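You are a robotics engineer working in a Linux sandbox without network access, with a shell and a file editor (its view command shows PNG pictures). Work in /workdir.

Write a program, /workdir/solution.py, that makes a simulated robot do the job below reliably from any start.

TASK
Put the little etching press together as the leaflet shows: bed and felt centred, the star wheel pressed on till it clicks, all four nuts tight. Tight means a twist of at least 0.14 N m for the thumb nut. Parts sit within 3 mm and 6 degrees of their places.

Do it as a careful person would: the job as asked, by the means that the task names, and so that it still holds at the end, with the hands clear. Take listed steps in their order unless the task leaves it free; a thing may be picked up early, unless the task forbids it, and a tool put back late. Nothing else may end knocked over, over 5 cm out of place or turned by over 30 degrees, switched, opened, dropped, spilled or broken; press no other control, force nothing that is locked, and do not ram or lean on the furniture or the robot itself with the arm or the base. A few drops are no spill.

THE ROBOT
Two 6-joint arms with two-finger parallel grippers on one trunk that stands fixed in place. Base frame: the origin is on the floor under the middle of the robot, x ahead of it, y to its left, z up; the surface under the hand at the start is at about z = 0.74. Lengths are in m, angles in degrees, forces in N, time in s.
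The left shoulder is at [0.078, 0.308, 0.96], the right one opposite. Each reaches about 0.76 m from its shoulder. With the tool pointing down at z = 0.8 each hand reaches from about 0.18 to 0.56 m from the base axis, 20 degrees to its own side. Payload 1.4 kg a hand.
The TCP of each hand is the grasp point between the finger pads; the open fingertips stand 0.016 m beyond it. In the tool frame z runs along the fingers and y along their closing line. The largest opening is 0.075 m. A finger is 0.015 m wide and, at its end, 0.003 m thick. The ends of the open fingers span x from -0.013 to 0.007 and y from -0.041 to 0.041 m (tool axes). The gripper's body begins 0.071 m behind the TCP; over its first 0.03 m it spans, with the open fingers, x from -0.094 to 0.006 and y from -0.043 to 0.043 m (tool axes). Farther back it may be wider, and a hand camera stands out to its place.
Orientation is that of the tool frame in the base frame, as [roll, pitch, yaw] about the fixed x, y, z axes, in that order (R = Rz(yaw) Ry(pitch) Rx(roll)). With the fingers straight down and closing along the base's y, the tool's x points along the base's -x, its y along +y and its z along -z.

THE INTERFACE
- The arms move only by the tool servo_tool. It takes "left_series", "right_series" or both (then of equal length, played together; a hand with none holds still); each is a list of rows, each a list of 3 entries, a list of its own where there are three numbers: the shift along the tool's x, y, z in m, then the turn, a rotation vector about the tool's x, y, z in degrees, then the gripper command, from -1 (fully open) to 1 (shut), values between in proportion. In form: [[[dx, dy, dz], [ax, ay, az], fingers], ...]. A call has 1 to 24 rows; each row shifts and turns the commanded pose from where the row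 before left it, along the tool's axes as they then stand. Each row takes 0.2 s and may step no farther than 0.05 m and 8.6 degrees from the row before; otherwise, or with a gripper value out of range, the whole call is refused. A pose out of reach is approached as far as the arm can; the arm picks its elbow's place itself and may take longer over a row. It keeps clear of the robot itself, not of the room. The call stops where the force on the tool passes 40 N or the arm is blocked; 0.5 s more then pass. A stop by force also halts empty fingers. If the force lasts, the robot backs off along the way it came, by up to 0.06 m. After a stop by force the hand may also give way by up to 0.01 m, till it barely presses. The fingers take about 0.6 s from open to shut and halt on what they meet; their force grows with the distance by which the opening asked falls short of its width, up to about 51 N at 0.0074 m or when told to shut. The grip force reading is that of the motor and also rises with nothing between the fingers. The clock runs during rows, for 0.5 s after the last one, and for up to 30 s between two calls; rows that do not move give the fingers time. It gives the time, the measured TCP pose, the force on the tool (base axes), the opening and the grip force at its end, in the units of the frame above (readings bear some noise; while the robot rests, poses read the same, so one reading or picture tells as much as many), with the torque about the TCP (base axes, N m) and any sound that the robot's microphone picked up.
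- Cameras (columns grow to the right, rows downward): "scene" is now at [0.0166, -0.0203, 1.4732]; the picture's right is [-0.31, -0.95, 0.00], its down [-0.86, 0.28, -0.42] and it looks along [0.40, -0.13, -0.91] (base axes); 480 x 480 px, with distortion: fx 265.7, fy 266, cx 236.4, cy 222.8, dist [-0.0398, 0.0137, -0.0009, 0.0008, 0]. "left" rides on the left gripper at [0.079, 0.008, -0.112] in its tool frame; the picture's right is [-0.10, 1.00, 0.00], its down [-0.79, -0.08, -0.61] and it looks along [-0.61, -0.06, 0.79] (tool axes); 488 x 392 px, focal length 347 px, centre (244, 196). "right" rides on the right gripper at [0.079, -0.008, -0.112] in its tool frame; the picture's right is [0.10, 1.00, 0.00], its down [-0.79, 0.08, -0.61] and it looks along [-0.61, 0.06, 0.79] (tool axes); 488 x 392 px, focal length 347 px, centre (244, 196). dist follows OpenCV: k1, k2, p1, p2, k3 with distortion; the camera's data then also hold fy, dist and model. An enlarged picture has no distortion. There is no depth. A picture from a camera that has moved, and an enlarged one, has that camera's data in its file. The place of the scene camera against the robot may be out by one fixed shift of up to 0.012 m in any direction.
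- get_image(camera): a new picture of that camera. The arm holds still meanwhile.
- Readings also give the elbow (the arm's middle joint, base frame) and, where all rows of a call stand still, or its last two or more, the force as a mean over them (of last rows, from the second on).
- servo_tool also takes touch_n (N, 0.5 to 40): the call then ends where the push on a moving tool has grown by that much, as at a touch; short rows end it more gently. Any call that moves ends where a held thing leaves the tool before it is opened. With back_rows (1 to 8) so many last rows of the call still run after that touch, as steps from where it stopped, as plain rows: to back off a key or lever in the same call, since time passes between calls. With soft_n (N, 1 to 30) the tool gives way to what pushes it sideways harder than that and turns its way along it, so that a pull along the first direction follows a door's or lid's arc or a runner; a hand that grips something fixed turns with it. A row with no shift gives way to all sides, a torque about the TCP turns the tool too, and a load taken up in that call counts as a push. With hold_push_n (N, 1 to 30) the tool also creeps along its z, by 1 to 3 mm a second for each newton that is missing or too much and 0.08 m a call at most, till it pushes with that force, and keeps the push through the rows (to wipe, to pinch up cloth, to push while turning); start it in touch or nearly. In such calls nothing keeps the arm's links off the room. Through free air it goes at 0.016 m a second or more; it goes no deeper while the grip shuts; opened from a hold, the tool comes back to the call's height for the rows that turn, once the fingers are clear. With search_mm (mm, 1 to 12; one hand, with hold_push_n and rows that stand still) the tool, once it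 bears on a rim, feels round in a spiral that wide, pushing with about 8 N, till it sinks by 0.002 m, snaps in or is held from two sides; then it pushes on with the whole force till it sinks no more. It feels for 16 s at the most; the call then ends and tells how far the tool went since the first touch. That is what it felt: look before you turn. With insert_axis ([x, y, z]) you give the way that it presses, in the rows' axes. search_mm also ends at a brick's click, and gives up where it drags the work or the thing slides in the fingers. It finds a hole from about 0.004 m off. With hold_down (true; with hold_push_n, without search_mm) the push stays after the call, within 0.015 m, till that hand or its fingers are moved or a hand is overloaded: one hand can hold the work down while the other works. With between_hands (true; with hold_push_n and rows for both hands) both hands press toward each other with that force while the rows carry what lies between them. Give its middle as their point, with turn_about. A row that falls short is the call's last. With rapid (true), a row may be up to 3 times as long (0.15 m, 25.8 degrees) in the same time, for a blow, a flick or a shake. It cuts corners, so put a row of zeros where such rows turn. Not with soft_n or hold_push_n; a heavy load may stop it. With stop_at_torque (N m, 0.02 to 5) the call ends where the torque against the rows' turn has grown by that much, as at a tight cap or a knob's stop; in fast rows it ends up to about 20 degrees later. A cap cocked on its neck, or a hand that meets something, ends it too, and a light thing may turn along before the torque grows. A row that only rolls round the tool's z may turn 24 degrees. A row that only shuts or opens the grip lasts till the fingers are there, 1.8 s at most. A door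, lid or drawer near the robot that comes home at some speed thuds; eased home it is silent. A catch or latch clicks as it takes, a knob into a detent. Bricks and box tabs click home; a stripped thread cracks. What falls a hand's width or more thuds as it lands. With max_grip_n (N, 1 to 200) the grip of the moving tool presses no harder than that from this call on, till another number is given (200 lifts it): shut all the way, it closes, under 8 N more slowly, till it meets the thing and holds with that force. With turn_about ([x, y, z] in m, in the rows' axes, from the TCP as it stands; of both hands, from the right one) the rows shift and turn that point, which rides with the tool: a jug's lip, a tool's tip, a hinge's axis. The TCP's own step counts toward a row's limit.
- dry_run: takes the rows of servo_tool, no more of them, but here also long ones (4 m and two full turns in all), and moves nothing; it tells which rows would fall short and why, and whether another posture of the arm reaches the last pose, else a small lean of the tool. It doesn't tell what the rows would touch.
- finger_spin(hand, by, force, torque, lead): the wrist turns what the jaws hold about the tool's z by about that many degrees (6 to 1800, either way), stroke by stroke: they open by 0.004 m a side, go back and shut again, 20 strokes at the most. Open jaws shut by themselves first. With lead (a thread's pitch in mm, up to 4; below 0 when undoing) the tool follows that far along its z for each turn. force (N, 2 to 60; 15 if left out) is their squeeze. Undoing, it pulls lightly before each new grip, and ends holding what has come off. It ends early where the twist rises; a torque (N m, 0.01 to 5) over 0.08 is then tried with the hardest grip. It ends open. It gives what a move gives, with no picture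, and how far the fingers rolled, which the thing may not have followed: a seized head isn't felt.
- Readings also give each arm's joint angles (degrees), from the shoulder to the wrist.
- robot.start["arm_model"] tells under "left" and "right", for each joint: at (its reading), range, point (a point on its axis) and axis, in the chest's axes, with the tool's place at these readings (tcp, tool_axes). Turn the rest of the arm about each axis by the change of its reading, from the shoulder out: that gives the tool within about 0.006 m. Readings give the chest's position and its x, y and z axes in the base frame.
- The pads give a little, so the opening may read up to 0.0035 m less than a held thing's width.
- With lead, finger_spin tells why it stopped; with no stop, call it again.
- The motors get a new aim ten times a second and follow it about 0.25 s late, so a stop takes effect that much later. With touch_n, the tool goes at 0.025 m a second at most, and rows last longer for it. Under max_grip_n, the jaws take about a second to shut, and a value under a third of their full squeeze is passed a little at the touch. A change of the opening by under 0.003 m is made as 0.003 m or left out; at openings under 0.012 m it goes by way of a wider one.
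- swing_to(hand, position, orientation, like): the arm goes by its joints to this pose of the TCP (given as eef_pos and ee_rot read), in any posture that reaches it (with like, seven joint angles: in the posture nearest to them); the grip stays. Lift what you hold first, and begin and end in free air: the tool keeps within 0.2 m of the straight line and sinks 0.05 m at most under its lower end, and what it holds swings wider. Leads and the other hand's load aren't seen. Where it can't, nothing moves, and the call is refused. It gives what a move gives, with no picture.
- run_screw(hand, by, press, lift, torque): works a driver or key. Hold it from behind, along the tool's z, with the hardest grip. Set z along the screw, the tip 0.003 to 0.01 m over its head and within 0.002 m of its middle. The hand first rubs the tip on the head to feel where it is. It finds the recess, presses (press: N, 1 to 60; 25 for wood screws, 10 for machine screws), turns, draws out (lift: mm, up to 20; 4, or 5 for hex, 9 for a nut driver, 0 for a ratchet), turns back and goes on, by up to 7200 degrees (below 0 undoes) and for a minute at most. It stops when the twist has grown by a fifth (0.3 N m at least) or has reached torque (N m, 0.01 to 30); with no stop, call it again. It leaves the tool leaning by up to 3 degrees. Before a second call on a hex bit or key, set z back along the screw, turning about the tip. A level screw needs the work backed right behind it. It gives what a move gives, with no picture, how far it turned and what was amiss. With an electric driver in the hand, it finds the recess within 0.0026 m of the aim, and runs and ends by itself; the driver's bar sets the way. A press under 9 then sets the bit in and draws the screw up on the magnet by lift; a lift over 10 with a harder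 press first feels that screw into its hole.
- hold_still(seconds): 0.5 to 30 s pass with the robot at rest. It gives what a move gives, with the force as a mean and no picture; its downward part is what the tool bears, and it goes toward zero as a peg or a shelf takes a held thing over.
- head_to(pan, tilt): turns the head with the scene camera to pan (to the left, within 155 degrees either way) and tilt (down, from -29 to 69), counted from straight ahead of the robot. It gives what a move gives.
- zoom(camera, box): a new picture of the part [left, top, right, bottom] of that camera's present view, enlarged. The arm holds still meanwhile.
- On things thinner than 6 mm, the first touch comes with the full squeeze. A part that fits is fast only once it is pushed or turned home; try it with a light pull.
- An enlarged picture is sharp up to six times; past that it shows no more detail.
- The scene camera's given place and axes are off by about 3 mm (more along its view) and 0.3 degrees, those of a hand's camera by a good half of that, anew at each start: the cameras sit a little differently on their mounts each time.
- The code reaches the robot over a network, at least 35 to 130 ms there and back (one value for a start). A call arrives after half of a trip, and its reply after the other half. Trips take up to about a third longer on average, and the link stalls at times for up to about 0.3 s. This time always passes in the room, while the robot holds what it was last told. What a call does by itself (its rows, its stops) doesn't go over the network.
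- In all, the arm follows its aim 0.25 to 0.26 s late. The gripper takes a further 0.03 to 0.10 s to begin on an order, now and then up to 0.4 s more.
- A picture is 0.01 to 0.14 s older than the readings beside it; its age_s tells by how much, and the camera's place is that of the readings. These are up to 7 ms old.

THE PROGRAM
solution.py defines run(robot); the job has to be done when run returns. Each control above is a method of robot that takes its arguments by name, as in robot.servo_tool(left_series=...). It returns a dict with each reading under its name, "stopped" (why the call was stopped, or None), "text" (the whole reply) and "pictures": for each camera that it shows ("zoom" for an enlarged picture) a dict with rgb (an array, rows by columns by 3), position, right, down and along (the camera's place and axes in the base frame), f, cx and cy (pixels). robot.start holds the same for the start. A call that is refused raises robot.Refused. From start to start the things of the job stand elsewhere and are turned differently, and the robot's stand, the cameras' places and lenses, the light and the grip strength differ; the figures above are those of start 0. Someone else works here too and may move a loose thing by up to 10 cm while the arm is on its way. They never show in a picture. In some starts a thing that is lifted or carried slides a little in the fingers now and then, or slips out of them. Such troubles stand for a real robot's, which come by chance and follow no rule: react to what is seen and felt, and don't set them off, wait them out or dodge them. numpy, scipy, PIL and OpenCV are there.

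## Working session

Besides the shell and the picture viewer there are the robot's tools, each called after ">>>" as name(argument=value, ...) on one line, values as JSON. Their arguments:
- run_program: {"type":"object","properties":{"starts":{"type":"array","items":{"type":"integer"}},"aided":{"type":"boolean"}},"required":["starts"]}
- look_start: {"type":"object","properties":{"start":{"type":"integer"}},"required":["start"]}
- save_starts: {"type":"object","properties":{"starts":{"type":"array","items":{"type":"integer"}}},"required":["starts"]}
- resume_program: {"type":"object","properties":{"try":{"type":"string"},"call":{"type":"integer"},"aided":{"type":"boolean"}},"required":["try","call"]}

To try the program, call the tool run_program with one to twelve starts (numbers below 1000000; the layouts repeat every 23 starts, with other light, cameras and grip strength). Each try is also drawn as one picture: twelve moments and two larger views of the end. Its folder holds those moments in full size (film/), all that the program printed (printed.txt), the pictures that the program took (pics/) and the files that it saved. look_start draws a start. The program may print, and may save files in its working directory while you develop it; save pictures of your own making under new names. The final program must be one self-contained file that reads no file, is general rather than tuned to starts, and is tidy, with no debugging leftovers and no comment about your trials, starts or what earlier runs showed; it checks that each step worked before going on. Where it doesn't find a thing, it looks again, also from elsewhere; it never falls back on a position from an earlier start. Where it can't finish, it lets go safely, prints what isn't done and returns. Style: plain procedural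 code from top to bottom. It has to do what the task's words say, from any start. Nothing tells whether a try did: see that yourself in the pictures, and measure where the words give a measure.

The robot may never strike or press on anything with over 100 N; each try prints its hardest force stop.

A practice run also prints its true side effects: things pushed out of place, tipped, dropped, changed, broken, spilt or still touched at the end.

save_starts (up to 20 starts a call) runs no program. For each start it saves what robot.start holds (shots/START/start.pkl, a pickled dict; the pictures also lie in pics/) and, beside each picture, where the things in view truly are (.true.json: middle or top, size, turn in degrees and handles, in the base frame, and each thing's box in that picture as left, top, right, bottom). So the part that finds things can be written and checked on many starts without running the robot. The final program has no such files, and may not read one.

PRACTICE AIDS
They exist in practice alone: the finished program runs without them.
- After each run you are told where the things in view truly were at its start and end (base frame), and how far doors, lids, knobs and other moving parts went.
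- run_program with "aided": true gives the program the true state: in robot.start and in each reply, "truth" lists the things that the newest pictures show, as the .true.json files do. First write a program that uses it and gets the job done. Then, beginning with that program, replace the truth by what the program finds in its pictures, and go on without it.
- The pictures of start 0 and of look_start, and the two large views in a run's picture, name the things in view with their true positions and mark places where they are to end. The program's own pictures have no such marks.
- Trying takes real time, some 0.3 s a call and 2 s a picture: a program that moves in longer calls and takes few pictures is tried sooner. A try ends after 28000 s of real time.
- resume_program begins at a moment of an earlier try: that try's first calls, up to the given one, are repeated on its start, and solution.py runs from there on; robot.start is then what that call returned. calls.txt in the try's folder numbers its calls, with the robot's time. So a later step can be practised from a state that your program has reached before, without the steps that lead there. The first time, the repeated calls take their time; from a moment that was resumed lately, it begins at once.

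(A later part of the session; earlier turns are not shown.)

```bash
cd /workdir && ls && wc -l src/*.py && ls dev runs | head -100
```

```text
L.sh
build.py
dev
ed.py
mont.py
pics
runs
shots
solution.py
src
start0
   214 src/10_geometry.py
   112 src/20_parts.py
    63 src/30_arm.py
   184 src/40_filter.py
   236 src/50_vision.py
   321 src/55_find.py
   265 src/60_motion.py
   141 src/65_survey.py
   215 src/70_grasp.py
   163 src/72_stance.py
   163 src/75_skills.py
   157 src/80_base.py
   176 src/85_seat.py
    97 src/87_fasten.py
    27 src/90_job.py
  2534 total
dev:
__pycache__
aid.py
basic.py
cal1.py
cal2.py
cal3.py
cal4.py
cal5.py
ck.py
col.py
col2.py
det.py
det2.py
geo1.py
geo2.py
insp.py
kin0.py
lib.py
off.py
pfit.py
plan.py
plan2.py
resume.txt
stop.txt
t.py
vis0.py
x_base.py
x_cal.py
x_capture.py
x_dry.py
x_fine.py
x_go.py
x_inspect.py
x_nut.py
x_s1.py
x_s2.py
x_stiff.py

runs:
002_start1
003_start0
004_start0
005_start0
006_start0
006_start11
006_start7
007_start19
007_start5
008_start0
009_start0
009_start10
009_start12
009_start13
009_start14
009_start16
009_start3
009_start7
010_start0
010_start12
011_start12
012_start3
012_start7
013_start3
014_start0
015_start0
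016_start0
017_start0
018_start0
019_start0
020_start0
021_start0
022_start0
023_start0
024_start0
025_start0
026_start0
027_start0
028_start0
029_start0
030_start0
031_start0
031_start1
031_start12
032_start12
```

```bash
cd /workdir && cat src/10*.py src/20*.py src/30*.py
```

```text
"""Put the little etching press together.

Every part has a model made of convex pieces. The models' edges are fitted to the pictures, and one Kalman
filter keeps the poses of all parts together with the errors of both arms and of all cameras. Grasps and paths
are planned against the same models. Lengths are in mm and angles in degrees, except in the calls to the robot.
"""
import functools
import itertools

import cv2
import numpy as np
from scipy.sparse.csgraph import shortest_path
from scipy.spatial import ConvexHull
from scipy.spatial.transform import Rotation

cv2.setNumThreads(1)
RAD = np.pi / 180
X, Y, Z = np.eye(3)


class Record:
    """Just some named values."""

    def __init__(self, **values):
        self.__dict__.update(values)


class Trouble(Exception):
    """A step did not work out."""


# ---------------------------------------------------------------- poses

def norm(v):
    return np.linalg.norm(v, axis=-1)


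def unit(v):
    v = np.asarray(v, float)
    return v / np.maximum(norm(v), 1e-12)[..., None]


def shift(v):
    """The pose (or poses) of a pure translation."""
    v = np.asarray(v, float)
    T = np.zeros(v.shape[:-1] + (4, 4)) + np.eye(4)
    T[..., :3, 3] = v
    return T


def turn(axis, angle=1.0):
    """The pose (or poses) of a pure rotation by the rotation vector axis * angle."""
    v = np.asarray(angle, float)[..., None] * np.asarray(axis, float)
    T = shift(np.zeros(v.shape))
    T[..., :3, :3] = Rotation.from_rotvec(v.reshape(-1, 3), degrees=True).as_matrix().reshape(v.shape + (3,))
    return T


def frame(origin, x, y, z):
    T = shift(origin + 0 * x + 0 * y + 0 * z)
    T[..., :3, 0], T[..., :3, 1], T[..., :3, 2] = x, y, z
    return T


def inverse(T):
    back = np.zeros(T.shape) + np.eye(4)
    back[..., :3, :3] = np.swapaxes(T[..., :3, :3], -1, -2)
    back[..., :3, 3:] = -back[..., :3, :3] @ T[..., :3, 3:]
    return back


def apply(T, points):
    """Points (n by 3) carried by a pose, or by each of many poses."""
    return points @ np.swapaxes(T[..., :3, :3], -1, -2) + T[..., None, :3, 3]


def spot(T, point=(0, 0, 0)):
    """Where a point given in a frame lies."""
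    return T[..., :3, :3] @ np.asarray(point, float) + T[..., :3, 3]


def nudge(T, step):
    """A pose shifted by step[:3] and turned about its own origin by step[3:], both in the outer axes."""
    moved = turn(step[..., 3:]) @ T
    moved[..., :3, 3] = T[..., :3, 3] + step[..., :3]
    return moved


def between(A, B):
    """The step that nudges pose A to pose B."""
    rotation = Rotation.from_matrix(B[..., :3, :3] @ np.swapaxes(A[..., :3, :3], -1, -2))
    return np.concatenate([B[..., :3, 3] - A[..., :3, 3], rotation.as_rotvec(degrees=True)], axis=-1)


def angle_between(a, b):
    return np.arccos(np.clip((unit(a) * unit(b)).sum(-1), -1, 1)) / RAD


def swing(a, b):
    """The shortest rotation vector that takes direction a to direction b."""
    return unit(np.cross(a, b)) * angle_between(a, b)[..., None]


def across(d):
    """Two unit vectors at right angles to d."""
    a = unit(np.cross(d, Z if abs(d[2]) < 0.9 else X))
    return a, np.cross(d, a)


# ---------------------------------------------------------------- shapes

def prism(outline, low, high, axis=2):
    order = ([2, 0, 1], [0, 2, 1], [0, 1, 2])[axis]
    A, B = (np.array([[a, b, c] for a, b in outline], float)[:, order] for c in (low, high))
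    return loft(A, B)


def loft(A, B):
    """The convex piece between two polygons with matching corners."""
    A, B = np.asarray(A, float), np.asarray(B, float)
    lines = [(P[i - 1], P[i]) for P in (A, B) for i in range(len(P))] + list(zip(A, B))
    return dict(lines=lines, ribs=lines, corners=np.r_[A, B])


def box(x0, x1, y0, y1, z0, z1):
    return prism([(x0, y0), (x1, y0), (x1, y1), (x0, y1)], z0, z1)


def circle(centre, axis, radius, count):
    """Points round a circle, and its tangents there."""
    a, b = across(axis)
    t = np.arange(count)[:, None] * 2 * np.pi / count
    return centre + radius * (a * np.cos(t) + b * np.sin(t)), b * np.cos(t) - a * np.sin(t)


def rod(a, b, radius):
    a, b = np.array(a, float), np.array(b, float)
    axis, count = unit(b - a), 6 if radius < 5 else 12
    A, B = (circle(end, axis, radius, count)[0] for end in (a, b))
    return dict(rods=[(a, b, radius)], rings=[(a, axis, radius), (b, axis, radius)], corners=np.r_[A, B],
                ribs=list(zip(A, B))[::2 if radius < 8 else 1])


def ring(centre, axis, radius):
    """The rim of a hole."""
    return dict(rings=[(np.array(centre, float), axis, radius)])


def ball(centre, radius):
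    centre = np.array(centre, float)
    return dict(balls=[(centre, radius)], corners=np.concatenate([circle(centre, d, radius, 8)[0] for d in (X, Y, Z)]))


def along(a, b, step):
    count = max(1, round(norm(b - a) / step))
    return a + (b - a) * ((np.arange(count) + 0.5) / count)[:, None]


def make_shape(pieces, step=1.0):
    """Gather what is needed to draw a shape's edges (sampled every step) and to measure distances to it."""
    def gather(key):
        return [item for piece in pieces for item in piece.get(key, [])]

    edges = [(along(a, b, step), unit(b - a)) for a, b in gather('lines')]
    edges += [circle(c, d, r, max(10, round(2 * np.pi * r / step))) for c, d, r in gather('rings')]
    hulls = [ConvexHull(piece['corners']).equations for piece in pieces if 'corners' in piece]
    hulls = [planes[np.unique(planes.round(4) + 0, axis=0, return_index=True)[1]] for planes in hulls]
    corners = np.unique(np.array(gather('corners')).round(3), axis=0)
    probes = np.concatenate([corners] + [along(a, b, 5) for a, b in gather('ribs')])
    return Record(points=np.concatenate([p for p, _ in edges]), step=step,
                  tangents=np.concatenate([d + 0 * p for p, d in edges]), rods=gather('rods'), balls=gather('balls'),
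                  hulls=hulls, planes=np.concatenate(hulls), starts=np.cumsum([0] + [len(h) for h in hulls[:-1]]),
                  solids=[piece['corners'] for piece in pieces if 'corners' in piece], corners=corners,
                  probes=probes, low=corners.min(0), high=corners.max(0), radius=norm(corners).max())


def outline(shape, eye):
    """Points and tangents of all edges of a shape, with the contours of its round pieces as seen from eye."""
    points, tangents = [shape.points], [shape.tangents]
    for a, b, radius in shape.rods:
        axis = unit(b - a)
        to_eye = eye - a - axis * ((eye - a) @ axis)
        k, out = min(radius / max(norm(to_eye), 1e-6), 0.99), unit(to_eye)
        for side in (1, -1):
            offset = radius * (out * k + side * np.cross(axis, out) * np.sqrt(1 - k * k))
            points.append(along(a, b, shape.step) + offset)
            tangents.append(axis + 0 * points[-1])
    for centre, radius in shape.balls:
        p, t = circle(centre, unit(eye - centre), radius, round(2 * np.pi * radius / shape.step))
        points.append(p)
        tangents.append(t)
    return np.concatenate(points), np.concatenate(tangents)


def hidden(shape, points, eye, slack=0.12):
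    """Whether the shape, shrunk by slack, lies between eye and each point."""
    planes = shape.planes
    at_eye = planes[:, :3] @ eye + planes[:, 3] + slack
    fall = at_eye - (points @ planes[:, :3].T + planes[:, 3] + slack)
    cut = at_eye / np.where(np.abs(fall) < 1e-9, 1e-9, fall)
    entering = fall > -1e-9
    enter = np.maximum.reduceat(np.where(entering, cut, 0), shape.starts, axis=1)
    leave = np.minimum.reduceat(np.where(entering, 1, cut), shape.starts, axis=1)
    return (np.maximum(enter, 0) < np.minimum(leave, 1)).any(1)


def gap(shape, points, most=30.0):
    """The distance of points from a shape (below 0 inside it), up to most."""
    result = np.full(points.shape[:-1], most)
    near = ((points > shape.low - most) & (points < shape.high + most)).all(-1)
    if near.any():
        close = points[near].T
        result[near] = np.min([(h[:, :3] @ close + h[:, 3:]).max(0) for h in shape.hulls], axis=0).clip(max=most)
    return result


# ---------------------------------------------------------------- the parts

TABLE = 740.0
BOARD = 9.0
SLEEPER = 8.0
FEET = 4.0
ROD_TOP = 151.0
SIGNS = (1, -1)
RODS = [(28 * sx, 38 * sy) for sx in SIGNS for sy in SIGNS]


def base_pieces():
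    """Origin under the middle of the plate, which stands on feet; the red mark is on the side of -y."""
    pieces = [box(-104.5, 104.5, -50.2, 50.2, 0, 12), box(-30, 30, -52, -50.2, 2.5, 10.5)]
    pieces += [dict(corners=box(-98, 98, -46, 46, -FEET, 0)['corners'])]
    pieces += [rod([x, y, 12], [x, y, ROD_TOP - 0.5], 2.73) for x, y in RODS]
    for x, y in itertools.product((78, -78), (35, -35)):
        pieces.append(box(x - 8.5, x + 8.5, y - 4.9, y + 4.9, 12, 58.5))
        for s in SIGNS:
            prong = [(x + s * 3.5, 58.5), (x + s * 8.5, 58.5), (x + s * 8.5, 68), (x + s * 5.5, 68), (x + s * 3.5, 65)]
            pieces.append(prism(prong, y - 4.9, y + 4.9, axis=1))
    return pieces


def cheek_pieces():
    pieces = [box(-6.5, 6.5, -8, 8, 0, 35)]
    for s in SIGNS:
        column = [(s * 6.5, 0), (s * 39, 0), (s * 39, 112), (s * 8.5, 112), (s * 6.5, 109)]
        pieces += [prism(column, -8, 8, axis=1), ring([s * 28, 0, 112], Z, 3.4), ring([s * 28, 0, 0], Z, 3.4)]
    return pieces


def roller_pieces(*lengths):
    return [rod([0, a, 0], [0, b, 0], radius) for a, b, radius in lengths]


def wheel_pieces():
    """Origin at the mouth of the hub's hole."""
    pieces = [rod([0, 0, 0], [0, 0, 32], 11)]
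    for d in (X, Y, -X, -Y):
        pieces += [rod(10.7 * d + 16 * Z, 41 * d + 16 * Z, 3), ball(46 * d + 16 * Z, 6)]
    return pieces


def block_pieces():
    return [box(-6, 6, -8, 8, -14, 14), box(-10, 10, 8.7, 11.5, -4, 14), box(-10, 10, -11.5, -8.7, -4, 14)]


def bridge_pieces():
    return [box(-39, 39, -8, 8, -5, 5)] + [ring([x, 0, z], Z, 3.4) for x in (28, -28) for z in (5, -5)]


def nut_pieces():
    """A twelve-sided head over a round collar."""
    corners = [(12 * np.cos(a), 12 * np.sin(a)) for a in np.arange(12) * 30 * RAD]
    head = prism(corners, -3, 7)
    head.update(lines=head['lines'][:24], rods=[(-3 * Z, 7 * Z, 11.85)])
    return [head, rod(-7 * Z, -3 * Z, 7), ring([0, 0, 7], Z, 3.1), ring([0, 0, -7], Z, 3.1)]


SHAPES = dict(
    base=make_shape(base_pieces(), 2),
    cheek=make_shape(cheek_pieces(), 1.5),
    guide=make_shape(roller_pieces((-29, 29, 7), (-41, -29, 3), (29, 41, 3))),
    drive=make_shape(roller_pieces((-29, 29, 15), (-58, -29, 6), (29, 47, 6), (-70, -58, 4))),
    wheel=make_shape(wheel_pieces()),
    bed=make_shape([box(-100, 100, -28, 28, -5, 5)], 1.5),
    felt=make_shape([box(-70, 70, -27, 27, -2.5, 2.5)], 1.5),
    top=make_shape(roller_pieces((-29, 29, 15), (-47, -29, 6), (29, 47, 6))),
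    block=make_shape(block_pieces(), 0.7),
    bridge=make_shape(bridge_pieces()),
    nut=make_shape(nut_pieces(), 0.7))

SWEPT_WHEEL = make_shape([rod([0, 0, 0], [0, 0, 32], 11), rod([0, 0, 10], [0, 0, 22], 53)], 20)
PLATE = [box(-105, 105, -52, 52, -3, 70), box(-42, 42, -52, 52, 0, 156)]
FOOTPRINTS = [make_shape(PLATE, 50), make_shape(PLATE + [box(-22, 22, -82, -52, 1, 105), box(-53, 53, -90, -52, 12, 95)], 50)]

# The places of the parts in the frame of the base.
SEATS = dict(
    cheek=[shift([0, y, 12]) for y in (38, -38)],
    guide=[shift([x, 0, 62]) for x in (78, -78)],
    drive=[shift([0, 0, 54])],
    wheel=[shift([0, -57, 54]) @ turn(X, 90)],
    bed=[shift([0, 0, 74])],
    felt=[shift([0, 0, 81.5])],
    top=[shift([0, 0, 99])],
    block=[shift([0, y, 119]) for y in (38, -38)],
    bridge=[shift([0, y, 138]) for y in (38, -38)],
    nut=[shift([x, y, 150]) for x, y in RODS])

# Height of a finger along the tool's z, its extent in x there and its thickness.
FINGER = [(16, -5, 7, 3), (6, -14, 7.4, 5.5), (-12, -27, 8, 10.5), (-30, -42, 9, 17), (-44, -60, 9.5, 22),
          (-55, -94, 10, 30), (-68, -94, 10, 30)]
WIDEST = 75.0
PINCH = np.array([-2, 0, 8.])


@functools.cache
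def gripper_shape(opening, with_camera=True):
    """The gripper in the tool's frame, for an opening in whole mm."""
    pieces = [box(-94, 19, -50, 50, -88, -68), box(-88, -68, -15, 15, -109, -88),
              rod([-44, 0, -88], [-44, 0, -200], 31)]
    if with_camera:
        pieces += [box(-13, 80, -14, 14, -128, -108), box(72, 107, -26, 26, -141, -115)]
    for s in SIGNS:
        inner = s * opening / 2
        slices = [[(x0, inner, z), (x1, inner, z), (x1, inner + s * t, z), (x0, inner + s * t, z)]
                  for z, x0, x1, t in FINGER]
        pieces += [loft(a, b) for a, b in zip(slices, slices[1:])]
    return make_shape(pieces, 20)


# ---------------------------------------------------------------- the arms' geometry

SHOULDER = np.array([60, 300, 960.])
UPPER_ARM, FOREARM, WRIST, HAND = 264, np.array([-60, 0, 245.]), 74, np.array([44, 0, 166.2])
STRAIGHT = np.arctan2(-FOREARM[0], FOREARM[2]) / RAD
LOWEST = np.array([-100, -88, STRAIGHT, -88, -88, -118])
HIGHEST = np.array([100, 118, 170, 88, 88, 118])
JOINT_AXES = np.array([Z, Y, Y, Y, X, Z])


def links(arm, u):
    """The frames of the six joints and of the tool for joint angles u."""
    offsets = [SHOULDER * [1, arm.side, 1], 20 * X, UPPER_ARM * Z, FOREARM, WRIST * Z, 0 * Z]
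    T, frames = np.eye(4), []
    for j, offset in enumerate(offsets):
        T = T @ shift(offset) @ turn(JOINT_AXES[j], u[..., j])
        frames.append(T)
    return frames + [T @ shift(HAND)]


def forward(arm, u):
    return links(arm, u)[-1]


def solve(arm, T):
    """The joint angles for tool poses; the elbow's angle falls below STRAIGHT where the pose is too far."""
    w = spot(T, -HAND) - SHOULDER * [1, arm.side, 1]
    heading = np.arctan2(w[..., 1], w[..., 0]) / RAD
    M = turn(Z, -heading) @ T
    pitch = np.arctan2(M[..., 0, 2], M[..., 2, 2])
    out = np.hypot(w[..., 0], w[..., 1]) - 20 - WRIST * np.sin(pitch)
    up = w[..., 2] - WRIST * np.cos(pitch)
    forearm = norm(FOREARM)
    cosine = (out ** 2 + up ** 2 - UPPER_ARM ** 2 - forearm ** 2) / (2 * UPPER_ARM * forearm)
    bend = np.arccos(np.clip(cosine, -1, 1))
    shoulder = (np.arctan2(out, up) - np.arctan2(forearm * np.sin(bend), UPPER_ARM + forearm * np.cos(bend))) / RAD
    elbow = STRAIGHT + bend / RAD - 100 * np.maximum(cosine - 1, 0)
    return np.stack([heading, shoulder, elbow, (pitch / RAD - shoulder - elbow + 180) % 360 - 180,
                     np.arcsin(np.clip(-M[..., 1, 2], -1, 1)) / RAD, np.arctan2(M[..., 1, 0], M[..., 1, 1]) / RAD], -1)


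def gravity_load(arm, u):
    """Roughly the torque (N m) that the arm's own weight puts on each joint."""
    frames = links(arm, u)
    at = [spot(T) for T in frames]
    weights = [(1, 12, (at[1] + at[2]) / 2), (2, 9, (at[2] + at[3]) / 2), (3, 4.5, spot(frames[3], [-40, 0, 52])),
               (4, 4, at[4]), (5, 6.5, spot(frames[6], [-44, 0, -90]))]
    torques = [sum((np.cross(centre - at[j], -weight * Z) * (frames[j][..., :3, :3] @ JOINT_AXES[j])).sum(-1)
                   for link, weight, centre in weights if link >= j) for j in range(6)]
    return np.stack(torques, -1) / 1000


LIMBS = [(1, make_shape([rod([0, 0, -60], [0, 0, UPPER_ARM + 30], 48)], 50)),
         (2, make_shape([rod([-50, 0, -20], FOREARM + 30 * Z, 48)], 50)),
         (3, make_shape([rod([-25, 0, -30], [-25, 0, WRIST + 25], 52)], 50))]


def limbs(arm, u):
    """The shapes of the upper arm, forearm and wrist, with their poses."""
    frames = links(arm, u)
    return [(shape, frames[j]) for j, shape in LIMBS]
```

```bash
cd /workdir && cat src/40*.py src/50*.py
```

```text
# ---------------------------------------------------------------- what is known, and how well

world = Record(robot=None, cov=np.zeros((0, 0)), bodies=[], parts=[], fixtures=[], boards=[], arms=[], scene=None,
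               base=None, table=None, clicks=0)

USUAL_LOAD = np.array([0, 9, 5, 0.4, 0, 0])
PLAY = np.array([0.17, 0.06, 0.04, 0.05, 0.1, 0.08])
WANDER = np.array([0.05, 0.07, 0.07, 0.1, 0.1, 0.1])


def claim(sigmas):
    """Add unknowns with these standard deviations to the filter and return their indices."""
    count = len(world.cov)
    world.cov = np.pad(world.cov, (0, len(sigmas)))
    world.cov[count:, count:] = np.diag(np.square(sigmas))
    return slice(count, count + len(sigmas))


def six(mm, degrees):
    """Standard deviations of a pose; each argument is one number, or a pair for level and upright."""
    return np.concatenate([np.broadcast_to(v, 2)[[0, 0, 1]] for v in (mm, degrees)]).astype(float)


def add_body(T, sigmas, on=None, **more):
    """A rigid body with pose T in the frame of what it is on: an arm, another body or (None) the room."""
    body = Record(T=T, on=on, slot=claim(sigmas), **more)
    world.bodies.append(body)
    return body


def is_arm(thing):
    return hasattr(thing, 'side')


def error_terms(arm, u, play):
    """A joint is off by a constant, by its sag, by its play and by a wandering rest: the four factors."""
    return np.stack([1 + 0 * u, gravity_load(arm, u) - USUAL_LOAD, play + 0 * u, 1 + 0 * u], axis=-2)


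def joint_error(arm, u, play=0):
    return (error_terms(arm, u, play) * arm.error).sum(-2)


def true_joints(arm):
    return arm.read + joint_error(arm, arm.read, arm.play)


def where(thing):
    """The pose of a body, or of an arm's tool, in the room."""
    if thing is None:
        return np.eye(4)
    return thing.tool if is_arm(thing) else where(thing.on) @ thing.T


def both(R):
    return np.kron(np.eye(2), R[:3, :3])


def lever(offset):
    """How a point at an offset shifts and turns with a nudge."""
    L = np.eye(6)
    L[:3, 3:] = np.cross(np.eye(3), offset).T * RAD
    return L


def sway(thing, point):
    """How a point riding on a thing shifts and turns with each unknown of the filter."""
    J = np.zeros((6, len(world.cov)))
    if thing is None:
        return J
    if is_arm(thing):
        frames = links(thing, true_joints(thing))
        axes = [T[:3, :3] @ axis for T, axis in zip(frames, JOINT_AXES)]
        screws = np.array([np.r_[np.cross(a, point - spot(T)) * RAD, a] for T, a in zip(frames, axes)]).T
        J[:, thing.slot] = np.hstack([screws * term for term in error_terms(thing, thing.read, thing.play)])
        return J
    J[:, thing.slot] = lever(point - spot(where(thing))) @ both(where(thing.on))
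    return J + sway(thing.on, point)


def absorb(H, information, pull):
    """Kalman update with a measurement of H @ unknowns, given by its information matrix and vector."""
    cross = world.cov @ H.T
    gain = cross @ np.linalg.inv(np.eye(len(H)) + information @ H @ cross)
    change = gain @ pull
    world.cov = world.cov - gain @ information @ cross.T
    world.cov = (world.cov + world.cov.T) / 2
    for body in world.bodies:
        body.T = nudge(body.T, change[body.slot])
    for arm in world.arms:
        arm.error += change[arm.slot].reshape(4, 6)
        arm.tool = forward(arm, true_joints(arm))


def spread(body, sigmas):
    """The covariance of a body's pose if it shifts, and turns about its middle or the fingers, by sigmas."""
    pivot = PINCH if is_arm(body.on) else spot(body.T, (body.shape.low + body.shape.high) / 2)
    L = lever(spot(body.T) - pivot) * sigmas
    return L @ L.T


def assume(body, T, sigmas):
    """Take it as measured that a body has the pose T on what it is on."""
    information = np.linalg.inv(spread(body, sigmas))
    absorb(np.eye(len(world.cov))[body.slot], information, information @ between(body.T, T))


def loosen(body, sigmas):
    """Allow for the body having moved."""
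    world.cov[body.slot, body.slot] += spread(body, sigmas)


def unsettle(arm):
    """Allow for the joints having given way, unread, to a new load."""
    rest = slice(arm.slot.stop - 6, arm.slot.stop)
    world.cov[rest, rest] += np.diag(WANDER ** 2)


def attach(body, holder):
    """From now on the body rides on holder."""
    T = where(body)
    F = both(where(holder)).T @ (sway(body, spot(T)) - sway(holder, spot(T)))
    rows = F @ world.cov
    rows[:, body.slot] = rows @ F.T
    world.cov[body.slot, :], world.cov[:, body.slot] = rows, rows.T
    body.T, body.on = inverse(where(holder)) @ T, holder


def restart(body, T, sigmas, holder=None):
    """Forget where a body was, and begin anew from a pose in the room."""
    world.cov[body.slot, :] = world.cov[:, body.slot] = 0
    body.T, body.on = inverse(where(holder)) @ T, holder
    loosen(body, sigmas)


def note_joints(arm, u):
    """Follow the arm to new joint readings."""
    change = u - arm.read
    play = np.clip(arm.play + change / PLAY, -1, 1)
    keep = np.exp(-np.abs(change).max() / 25)
    rest = slice(arm.slot.stop - 6, arm.slot.stop)
    world.cov[rest, :] *= keep
    world.cov[:, rest] *= keep
    world.cov[rest, rest] += np.diag((1 - keep ** 2) * WANDER ** 2 + (0.15 * PLAY * (play - arm.play)) ** 2)
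    arm.error[3] *= keep
    arm.read, arm.play = u, play
    arm.tool = forward(arm, true_joints(arm))


def tool_reading(reply, arm):
    T = shift(np.array(reply[arm.name + '_eef_pos']) * 1000)
    T[:3, :3] = Rotation.from_euler('xyz', reply[arm.name + '_ee_rot'], degrees=True).as_matrix()
    return T


def camera_reading(picture):
    U, _, V = np.linalg.svd(np.c_[picture['right'], picture['down'], picture['along']])
    return frame(np.array(picture['position']) * 1000, *(U @ V).T)


def add_camera(name, picture, T, sigmas, on=None):
    height, width = picture['rgb'].shape[:2]
    return add_body(T, sigmas, on, name=name, given=T, size=np.array([width, height]), f=picture['f'],
                    centre=np.array([picture['cx'], picture['cy']]), barrel=picture.get('dist', [0, 0])[:2])


def wake(robot):
    """Set up the arms and cameras from the first readings."""
    world.robot = robot
    pictures = robot.start['pictures']
    world.scene = add_camera('scene', pictures['scene'], camera_reading(pictures['scene']), six(7, 0.4))
    for name, side in (('left', 1), ('right', -1)):
        sigmas = np.r_[2, 2.5, 2, 3, 1.5, 2.5, 0, 0.25, 0.25, 0.3, 0.3, 0.3, 0.04 + 0 * PLAY, WANDER]
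        arm = Record(name=name, side=side, slot=claim(sigmas), error=np.zeros((4, 6)), play=np.zeros(6), load=None,
                     opening=robot.start[name + '_opening'] * 1000, fingers=-1.0, force=np.zeros(3))
        arm.error[2] = -PLAY
        arm.aim = tool_reading(robot.start, arm)
        arm.read = solve(arm, arm.aim)
        arm.tool = arm.aim
        arm.camera = add_camera(name, pictures[name], inverse(arm.aim) @ camera_reading(pictures[name]),
                                six(1.5, 0.25), arm)
        world.arms.append(arm)


# ---------------------------------------------------------------- fitting models to pictures

NOTHING = Record(score=0.0, amount=0.0, surprise=0.0)


def pixels(view, points):
    """Where points given in the camera's frame lie in a view."""
    return points[..., :2] / np.maximum(points[..., 2:], 1) * view.f + view.centre


def make_view(camera, rgb, f, centre):
    return Record(camera=camera, rgb=rgb, f=f, centre=np.array(centre), size=np.array(rgb.shape[1::-1]),
                  smooth=cv2.GaussianBlur(rgb.astype(np.float32), (0, 0), 0.8))


def zoom(camera, low, high, most=6):
    """An enlarged view of at least this box of the camera's picture."""
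    share = np.clip(((high - low) / camera.size).max(), 1 / most, 1)
    half = camera.size * share / 2
    middle = np.clip((low + high) / 2, half, camera.size - half)
    box_ = np.r_[middle - half, middle + half].clip(0, np.tile(camera.size, 2))
    picture = world.robot.zoom(camera=camera.name, box=box_.tolist())['pictures']['zoom']
    if camera.on is not None:
        note_joints(camera.on, solve(camera.on, camera_reading(picture) @ inverse(camera.given)))
    return make_view(camera, picture['rgb'], picture['f'], (picture['cx'], picture['cy']))


def plain_pixels(camera, points):
    """Where points of the room lie in a camera's own picture, with the lens's distortion."""
    seen = apply(inverse(where(camera)), points)
    flat = (seen[:, :2] / np.maximum(seen[:, 2:], 1)).clip(-1.2, 1.2)
    r2 = (flat ** 2).sum(1, keepdims=True)
    return flat * (1 + camera.barrel[0] * r2 + camera.barrel[1] * r2 ** 2) * camera.f + camera.centre


def zoom_on(camera, points, margin=8.0):
    """An enlarged view of points of the room, with a margin in mm around them."""
    uv = plain_pixels(camera, points)
    pad = margin * camera.f / norm(points - spot(where(camera))).min()
    return zoom(camera, (uv.min(0) - pad).clip(0, camera.size), (uv.max(0) + pad).clip(0, camera.size),
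                6 if camera.on is None else 4)


def screens(part, view):
    """All that may hide a part from a camera: shapes, their poses and how much to shrink them by."""
    things = [(board.shape, where(board), 2.5) for board in world.boards]
    things += [(body.shape, where(body), 0.12) for body in world.parts if body is not part and body.found]
    things += [(gripper_shape(round(arm.opening), arm is not view.camera.on), arm.tool, -0.6) for arm in world.arms]
    return things + [(limb, T, 0) for arm in world.arms for limb, T in limbs(arm, true_joints(arm))]


def in_sight(points, eye, things):
    """Which points of the room none of the things hides from eye."""
    clear = np.ones(len(points), bool)
    if not len(points):
        return clear
    middle = points.mean(0)
    spread, way = norm(points - middle).max(), unit(middle - eye)
    for shape, T, slack in things:
        centre = spot(T, (shape.low + shape.high) / 2) - eye
        off = norm(centre - way * np.clip(centre @ way, 0, norm(middle - eye)))
        if off < spread + norm(shape.high - shape.low) / 2 and clear.any():
            back = inverse(T)
            clear[clear] = ~hidden(shape, apply(back, points[clear]), spot(back, eye), slack)
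    return clear


def edge_samples(shape, T, view, C, things):
    """The visible edge points of a shape at T from a camera at C, with their pixels, normals and weights."""
    eye = spot(inverse(T), spot(C))
    points, tangents = outline(shape, eye)
    M = inverse(C) @ T
    seen = apply(M, points)
    uv = pixels(view, seen)
    keep = np.flatnonzero((seen[:, 2] > 20) & ((uv > 3) & (uv < view.size - 4)).all(1))
    keep = keep[~hidden(shape, points[keep], eye)]
    keep = keep[in_sight(apply(T, points[keep]), spot(C), things)]
    way = (pixels(view, apply(M, points[keep] + 0.1 * tangents[keep])) - uv[keep]) * 10
    return Record(points=points[keep], uv=uv[keep], normals=unit(way)[:, ::-1] * [-1, 1],
                  weights=np.minimum(1, norm(way) * shape.step / 3))


def edge_slopes(samples, T, view, C):
    """How far each sample moves along its normal for a nudge of the shape."""
    room = apply(T, samples.points)
    seen = apply(inverse(C), room)
    slope = np.c_[samples.normals, -(samples.normals * seen[:, :2]).sum(1) / seen[:, 2]] * view.f / seen[:, 2:]
    slope = slope @ C[:3, :3].T
    return np.c_[slope, np.cross(room - spot(T), slope) * RAD], pixels(view, seen)


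def nearby_edges(view, samples, reach):
    """The four strongest edges of the picture along each sample's normal: their offsets and strengths (0 to 1)."""
    steps = np.arange(-reach - 2, reach + 3, dtype=np.float32)
    profile = 0
    for aside in (-1.5, 0, 1.5):
        start = samples.uv - 0.5 + samples.normals[:, ::-1] * [aside, -aside]
        grid = (start[:, None] + samples.normals[:, None] * steps[:, None]).astype(np.float32)
        profile = profile + cv2.remap(view.smooth, grid, None, cv2.INTER_LINEAR, borderMode=cv2.BORDER_REPLICATE)
    slope = norm(profile[:, 2:] - profile[:, :-2]) / 6
    a, b, c = slope[:, :-2], slope[:, 1:-1], slope[:, 2:]
    peaks = np.where((b > a) & (b >= c), b, 0)
    offsets = (steps[2:-2] + 0.5 * (a - c) / np.minimum(a - 2 * b + c, -1e-6)) * (peaks > 0)
    best = np.argsort(-peaks, axis=1)[:, :4]
    peaks = np.take_along_axis(peaks, best, 1)
    return np.take_along_axis(offsets, best, 1), peaks ** 2 / (peaks ** 2 + 4.0 ** 2)


def likely_shifts(view, samples, reach, count):
    """The shifts (pixels) within reach at which the samples lie best on edges of their own direction."""
    low = (samples.uv.min(0) - reach - 4).clip(0).astype(int) // 2 * 2
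    high = np.minimum(samples.uv.max(0) + reach + 4, view.size).astype(int) // 2 * 2
    small = cv2.resize(view.smooth[low[1]:high[1], low[0]:high[0]], None, fx=0.5, fy=0.5, interpolation=cv2.INTER_AREA)
    gx, gy = cv2.Sobel(small, -1, 1, 0) / 8, cv2.Sobel(small, -1, 0, 1) / 8
    r = int(reach / 2)
    bins = np.round(np.arctan2(samples.normals[:, 1], samples.normals[:, 0]) / np.pi * 8).astype(int) % 8
    cells = np.round((samples.uv - low) / 2 - 0.5).astype(int)
    votes = np.zeros((2 * r + 1, 2 * r + 1), np.float32)
    for b in np.unique(bins):
        c, s = np.cos(b * np.pi / 8), np.sin(b * np.pi / 8)
        head_on, aside = ((gx * c + gy * s) ** 2).sum(2), ((gy * c - gx * s) ** 2).sum(2)
        match = cv2.GaussianBlur((head_on / (head_on + 4 * aside + 25)).astype(np.float32), (0, 0), 1)
        match = cv2.copyMakeBorder(match, r, r + 2, r, r + 2, cv2.BORDER_CONSTANT, value=0.1)
        for (u, v), weight in zip(cells[bins == b], samples.weights[bins == b]):
            votes += weight * match[v:v + 2 * r + 1, u:u + 2 * r + 1]
    peaks = np.argwhere(votes == cv2.dilate(votes, np.ones((5, 5), np.uint8)))
    return (peaks[np.argsort(-votes[tuple(peaks.T)])[:count], ::-1] - r) * 2.0


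def settle(shape, T, step, view, C, things, prior, doubt):
    """Refine the nudge that lays a shape on the picture's edges, from about doubt pixels off."""
    stages = [(20, (8, 6, 4, 3)), (10, (3, 2.5, 2, 1.5)), (5, (1.5, 1, 1, 0.8))]
    for reach, widths in stages[0 if doubt > 3.5 else 1:]:
        samples = edge_samples(shape, nudge(T, step), view, C, things)
        if samples.weights.sum() < 8:
            return NOTHING
        offsets, strengths = nearby_edges(view, samples, reach)
        for width in np.repeat(widths, 2):
            J, uv = edge_slopes(samples, nudge(T, step), view, C)
            misses = offsets - ((uv - samples.uv) * samples.normals).sum(1, keepdims=True)
            shares = strengths * np.exp(-0.5 * (misses / width) ** 2)
            shares /= shares.sum(1, keepdims=True) + 0.15
            information = J.T @ (J * (shares.sum(1) * samples.weights / width ** 2)[:, None])
            pull = J.T @ ((shares * misses).sum(1) * samples.weights / width ** 2) + information @ step
            step = np.linalg.solve(information + prior, pull)
    amount = samples.weights.sum()
    return Record(score=shares.sum(1) @ samples.weights / amount, amount=amount, step=step, information=information,
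                  pull=pull, surprise=np.sqrt(step @ prior @ step), T=nudge(T, step))


def fit(shape, T, cov, view, things, tries=3):
    """The best fit of a shape expected at T with the covariance cov; its score runs from 0 to about 0.85."""
    C = where(view.camera)
    samples = edge_samples(shape, T, view, C, things)
    if samples.weights.sum() < 8:
        return NOTHING
    cov = cov + 1e-4 * np.eye(6)
    prior = np.linalg.inv(cov)
    J = edge_slopes(samples, T, view, C)[0]
    doubt = np.sqrt(np.percentile(((J @ cov) * J).sum(1), 90))
    starts = [np.zeros(6)]
    if doubt > 3.5:
        shifts = likely_shifts(view, samples, min(3 * doubt, 150), tries)
        starts = [np.linalg.solve(J.T @ J / 100 + prior, J.T @ (samples.normals @ s) / 100) for s in shifts]
    fits = [settle(shape, T, step, view, C, things, prior, doubt) for step in starts]
    return max(fits, key=lambda found: found.score and found.score - 0.002 * found.surprise ** 2)


def relative_sway(thing, camera, point):
    return sway(thing, point) - sway(camera, point)


def fit_error(part, view, rough=0.0):
    """The covariance of what even the best fit of a part gets wrong; it is largest along the line of sight."""
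    way = spot(where(part), (part.shape.low + part.shape.high) / 2) - spot(where(view.camera))
    blur = 0.08 + 0.0005 * norm(way)
    cov = np.diag(six(blur + 4 * rough, 0.1 + 25 * blur / part.shape.radius + rough) ** 2)
    cov[:3, :3] += np.outer(way, way) * ((0.006 if view.camera.on else 0.025) + 1.2 * blur / part.shape.radius) ** 2
    return cov


def learn(part, view, found):
    """Update the filter with a fit; say whether the change was small enough to be taken at its word."""
    rough = 0.1 * max(norm(found.step[3:]), norm(found.step[:3]) / 5) * (view.camera.on is not None)
    rough *= rough > 0.2
    damp = np.linalg.inv(np.eye(6) + found.information @ fit_error(part, view, rough))
    absorb(relative_sway(part, view.camera, spot(where(part))), damp @ found.information, damp @ found.pull)
    return not rough


def try_fit(part, view, extra=np.zeros(6)):
    """Fit a part where it is expected, with extra standard deviations allowed for its pose."""
    T = where(part)
    H = relative_sway(part, view.camera, spot(T))
    R = both(where(part.on))
    cov = H @ world.cov @ H.T + R @ spread(part, extra) @ R.T + fit_error(part, view) / 2
    return fit(part.shape, T, cov, view, screens(part, view))


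def slack_of(part):
    """How much a part may have moved unnoticed."""
    if part.on is None and part is world.base:
        return six((5, 0.01), (0.01, 4))
    return six(3, 8) if is_arm(part.on) else six((6, 1.5), (2, 8)) if part.on is None else six(2.5, 4)


def sight(part, view, least=0.5):
    """Fit a part to a view and, if it is there or has moved just a little, learn from it."""
    found = try_fit(part, view)
    in_other_hand = is_arm(part.on) and part.on is not view.camera.on
    if found.amount > 45 and not in_other_hand and (found.score < 0.74 or found.surprise > 3.5):
        slack = slack_of(part)
        moved = try_fit(part, view, slack)
        if moved.score > max(least + 0.08, found.score + (0.05 if found.surprise < 3.5 else -0.01)):
            loosen(part, slack)
            found = moved
    part.last = found
    if found.score < least or found.surprise > (6 if found.amount > 45 else 3) or found.amount < 25:
        return False
    for _ in range(2):
        if found.score < least or learn(part, view, found):
            break
        found = try_fit(part, view)
    return True


def look(camera, parts, points=None, margin=8.0):
    """Take an enlarged picture of some parts (or of the points given) and return those that were seen in it."""
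    if points is None:
        points = np.concatenate([apply(where(part), part.shape.corners) for part in parts])
    H = relative_sway(parts[0], camera, points.mean(0))
    view = zoom_on(camera, points, margin + 2 * np.sqrt(np.diag(H @ world.cov @ H.T)[:3].max()))
    world.view = view
    return [part for part in parts if sight(part, view)]
```

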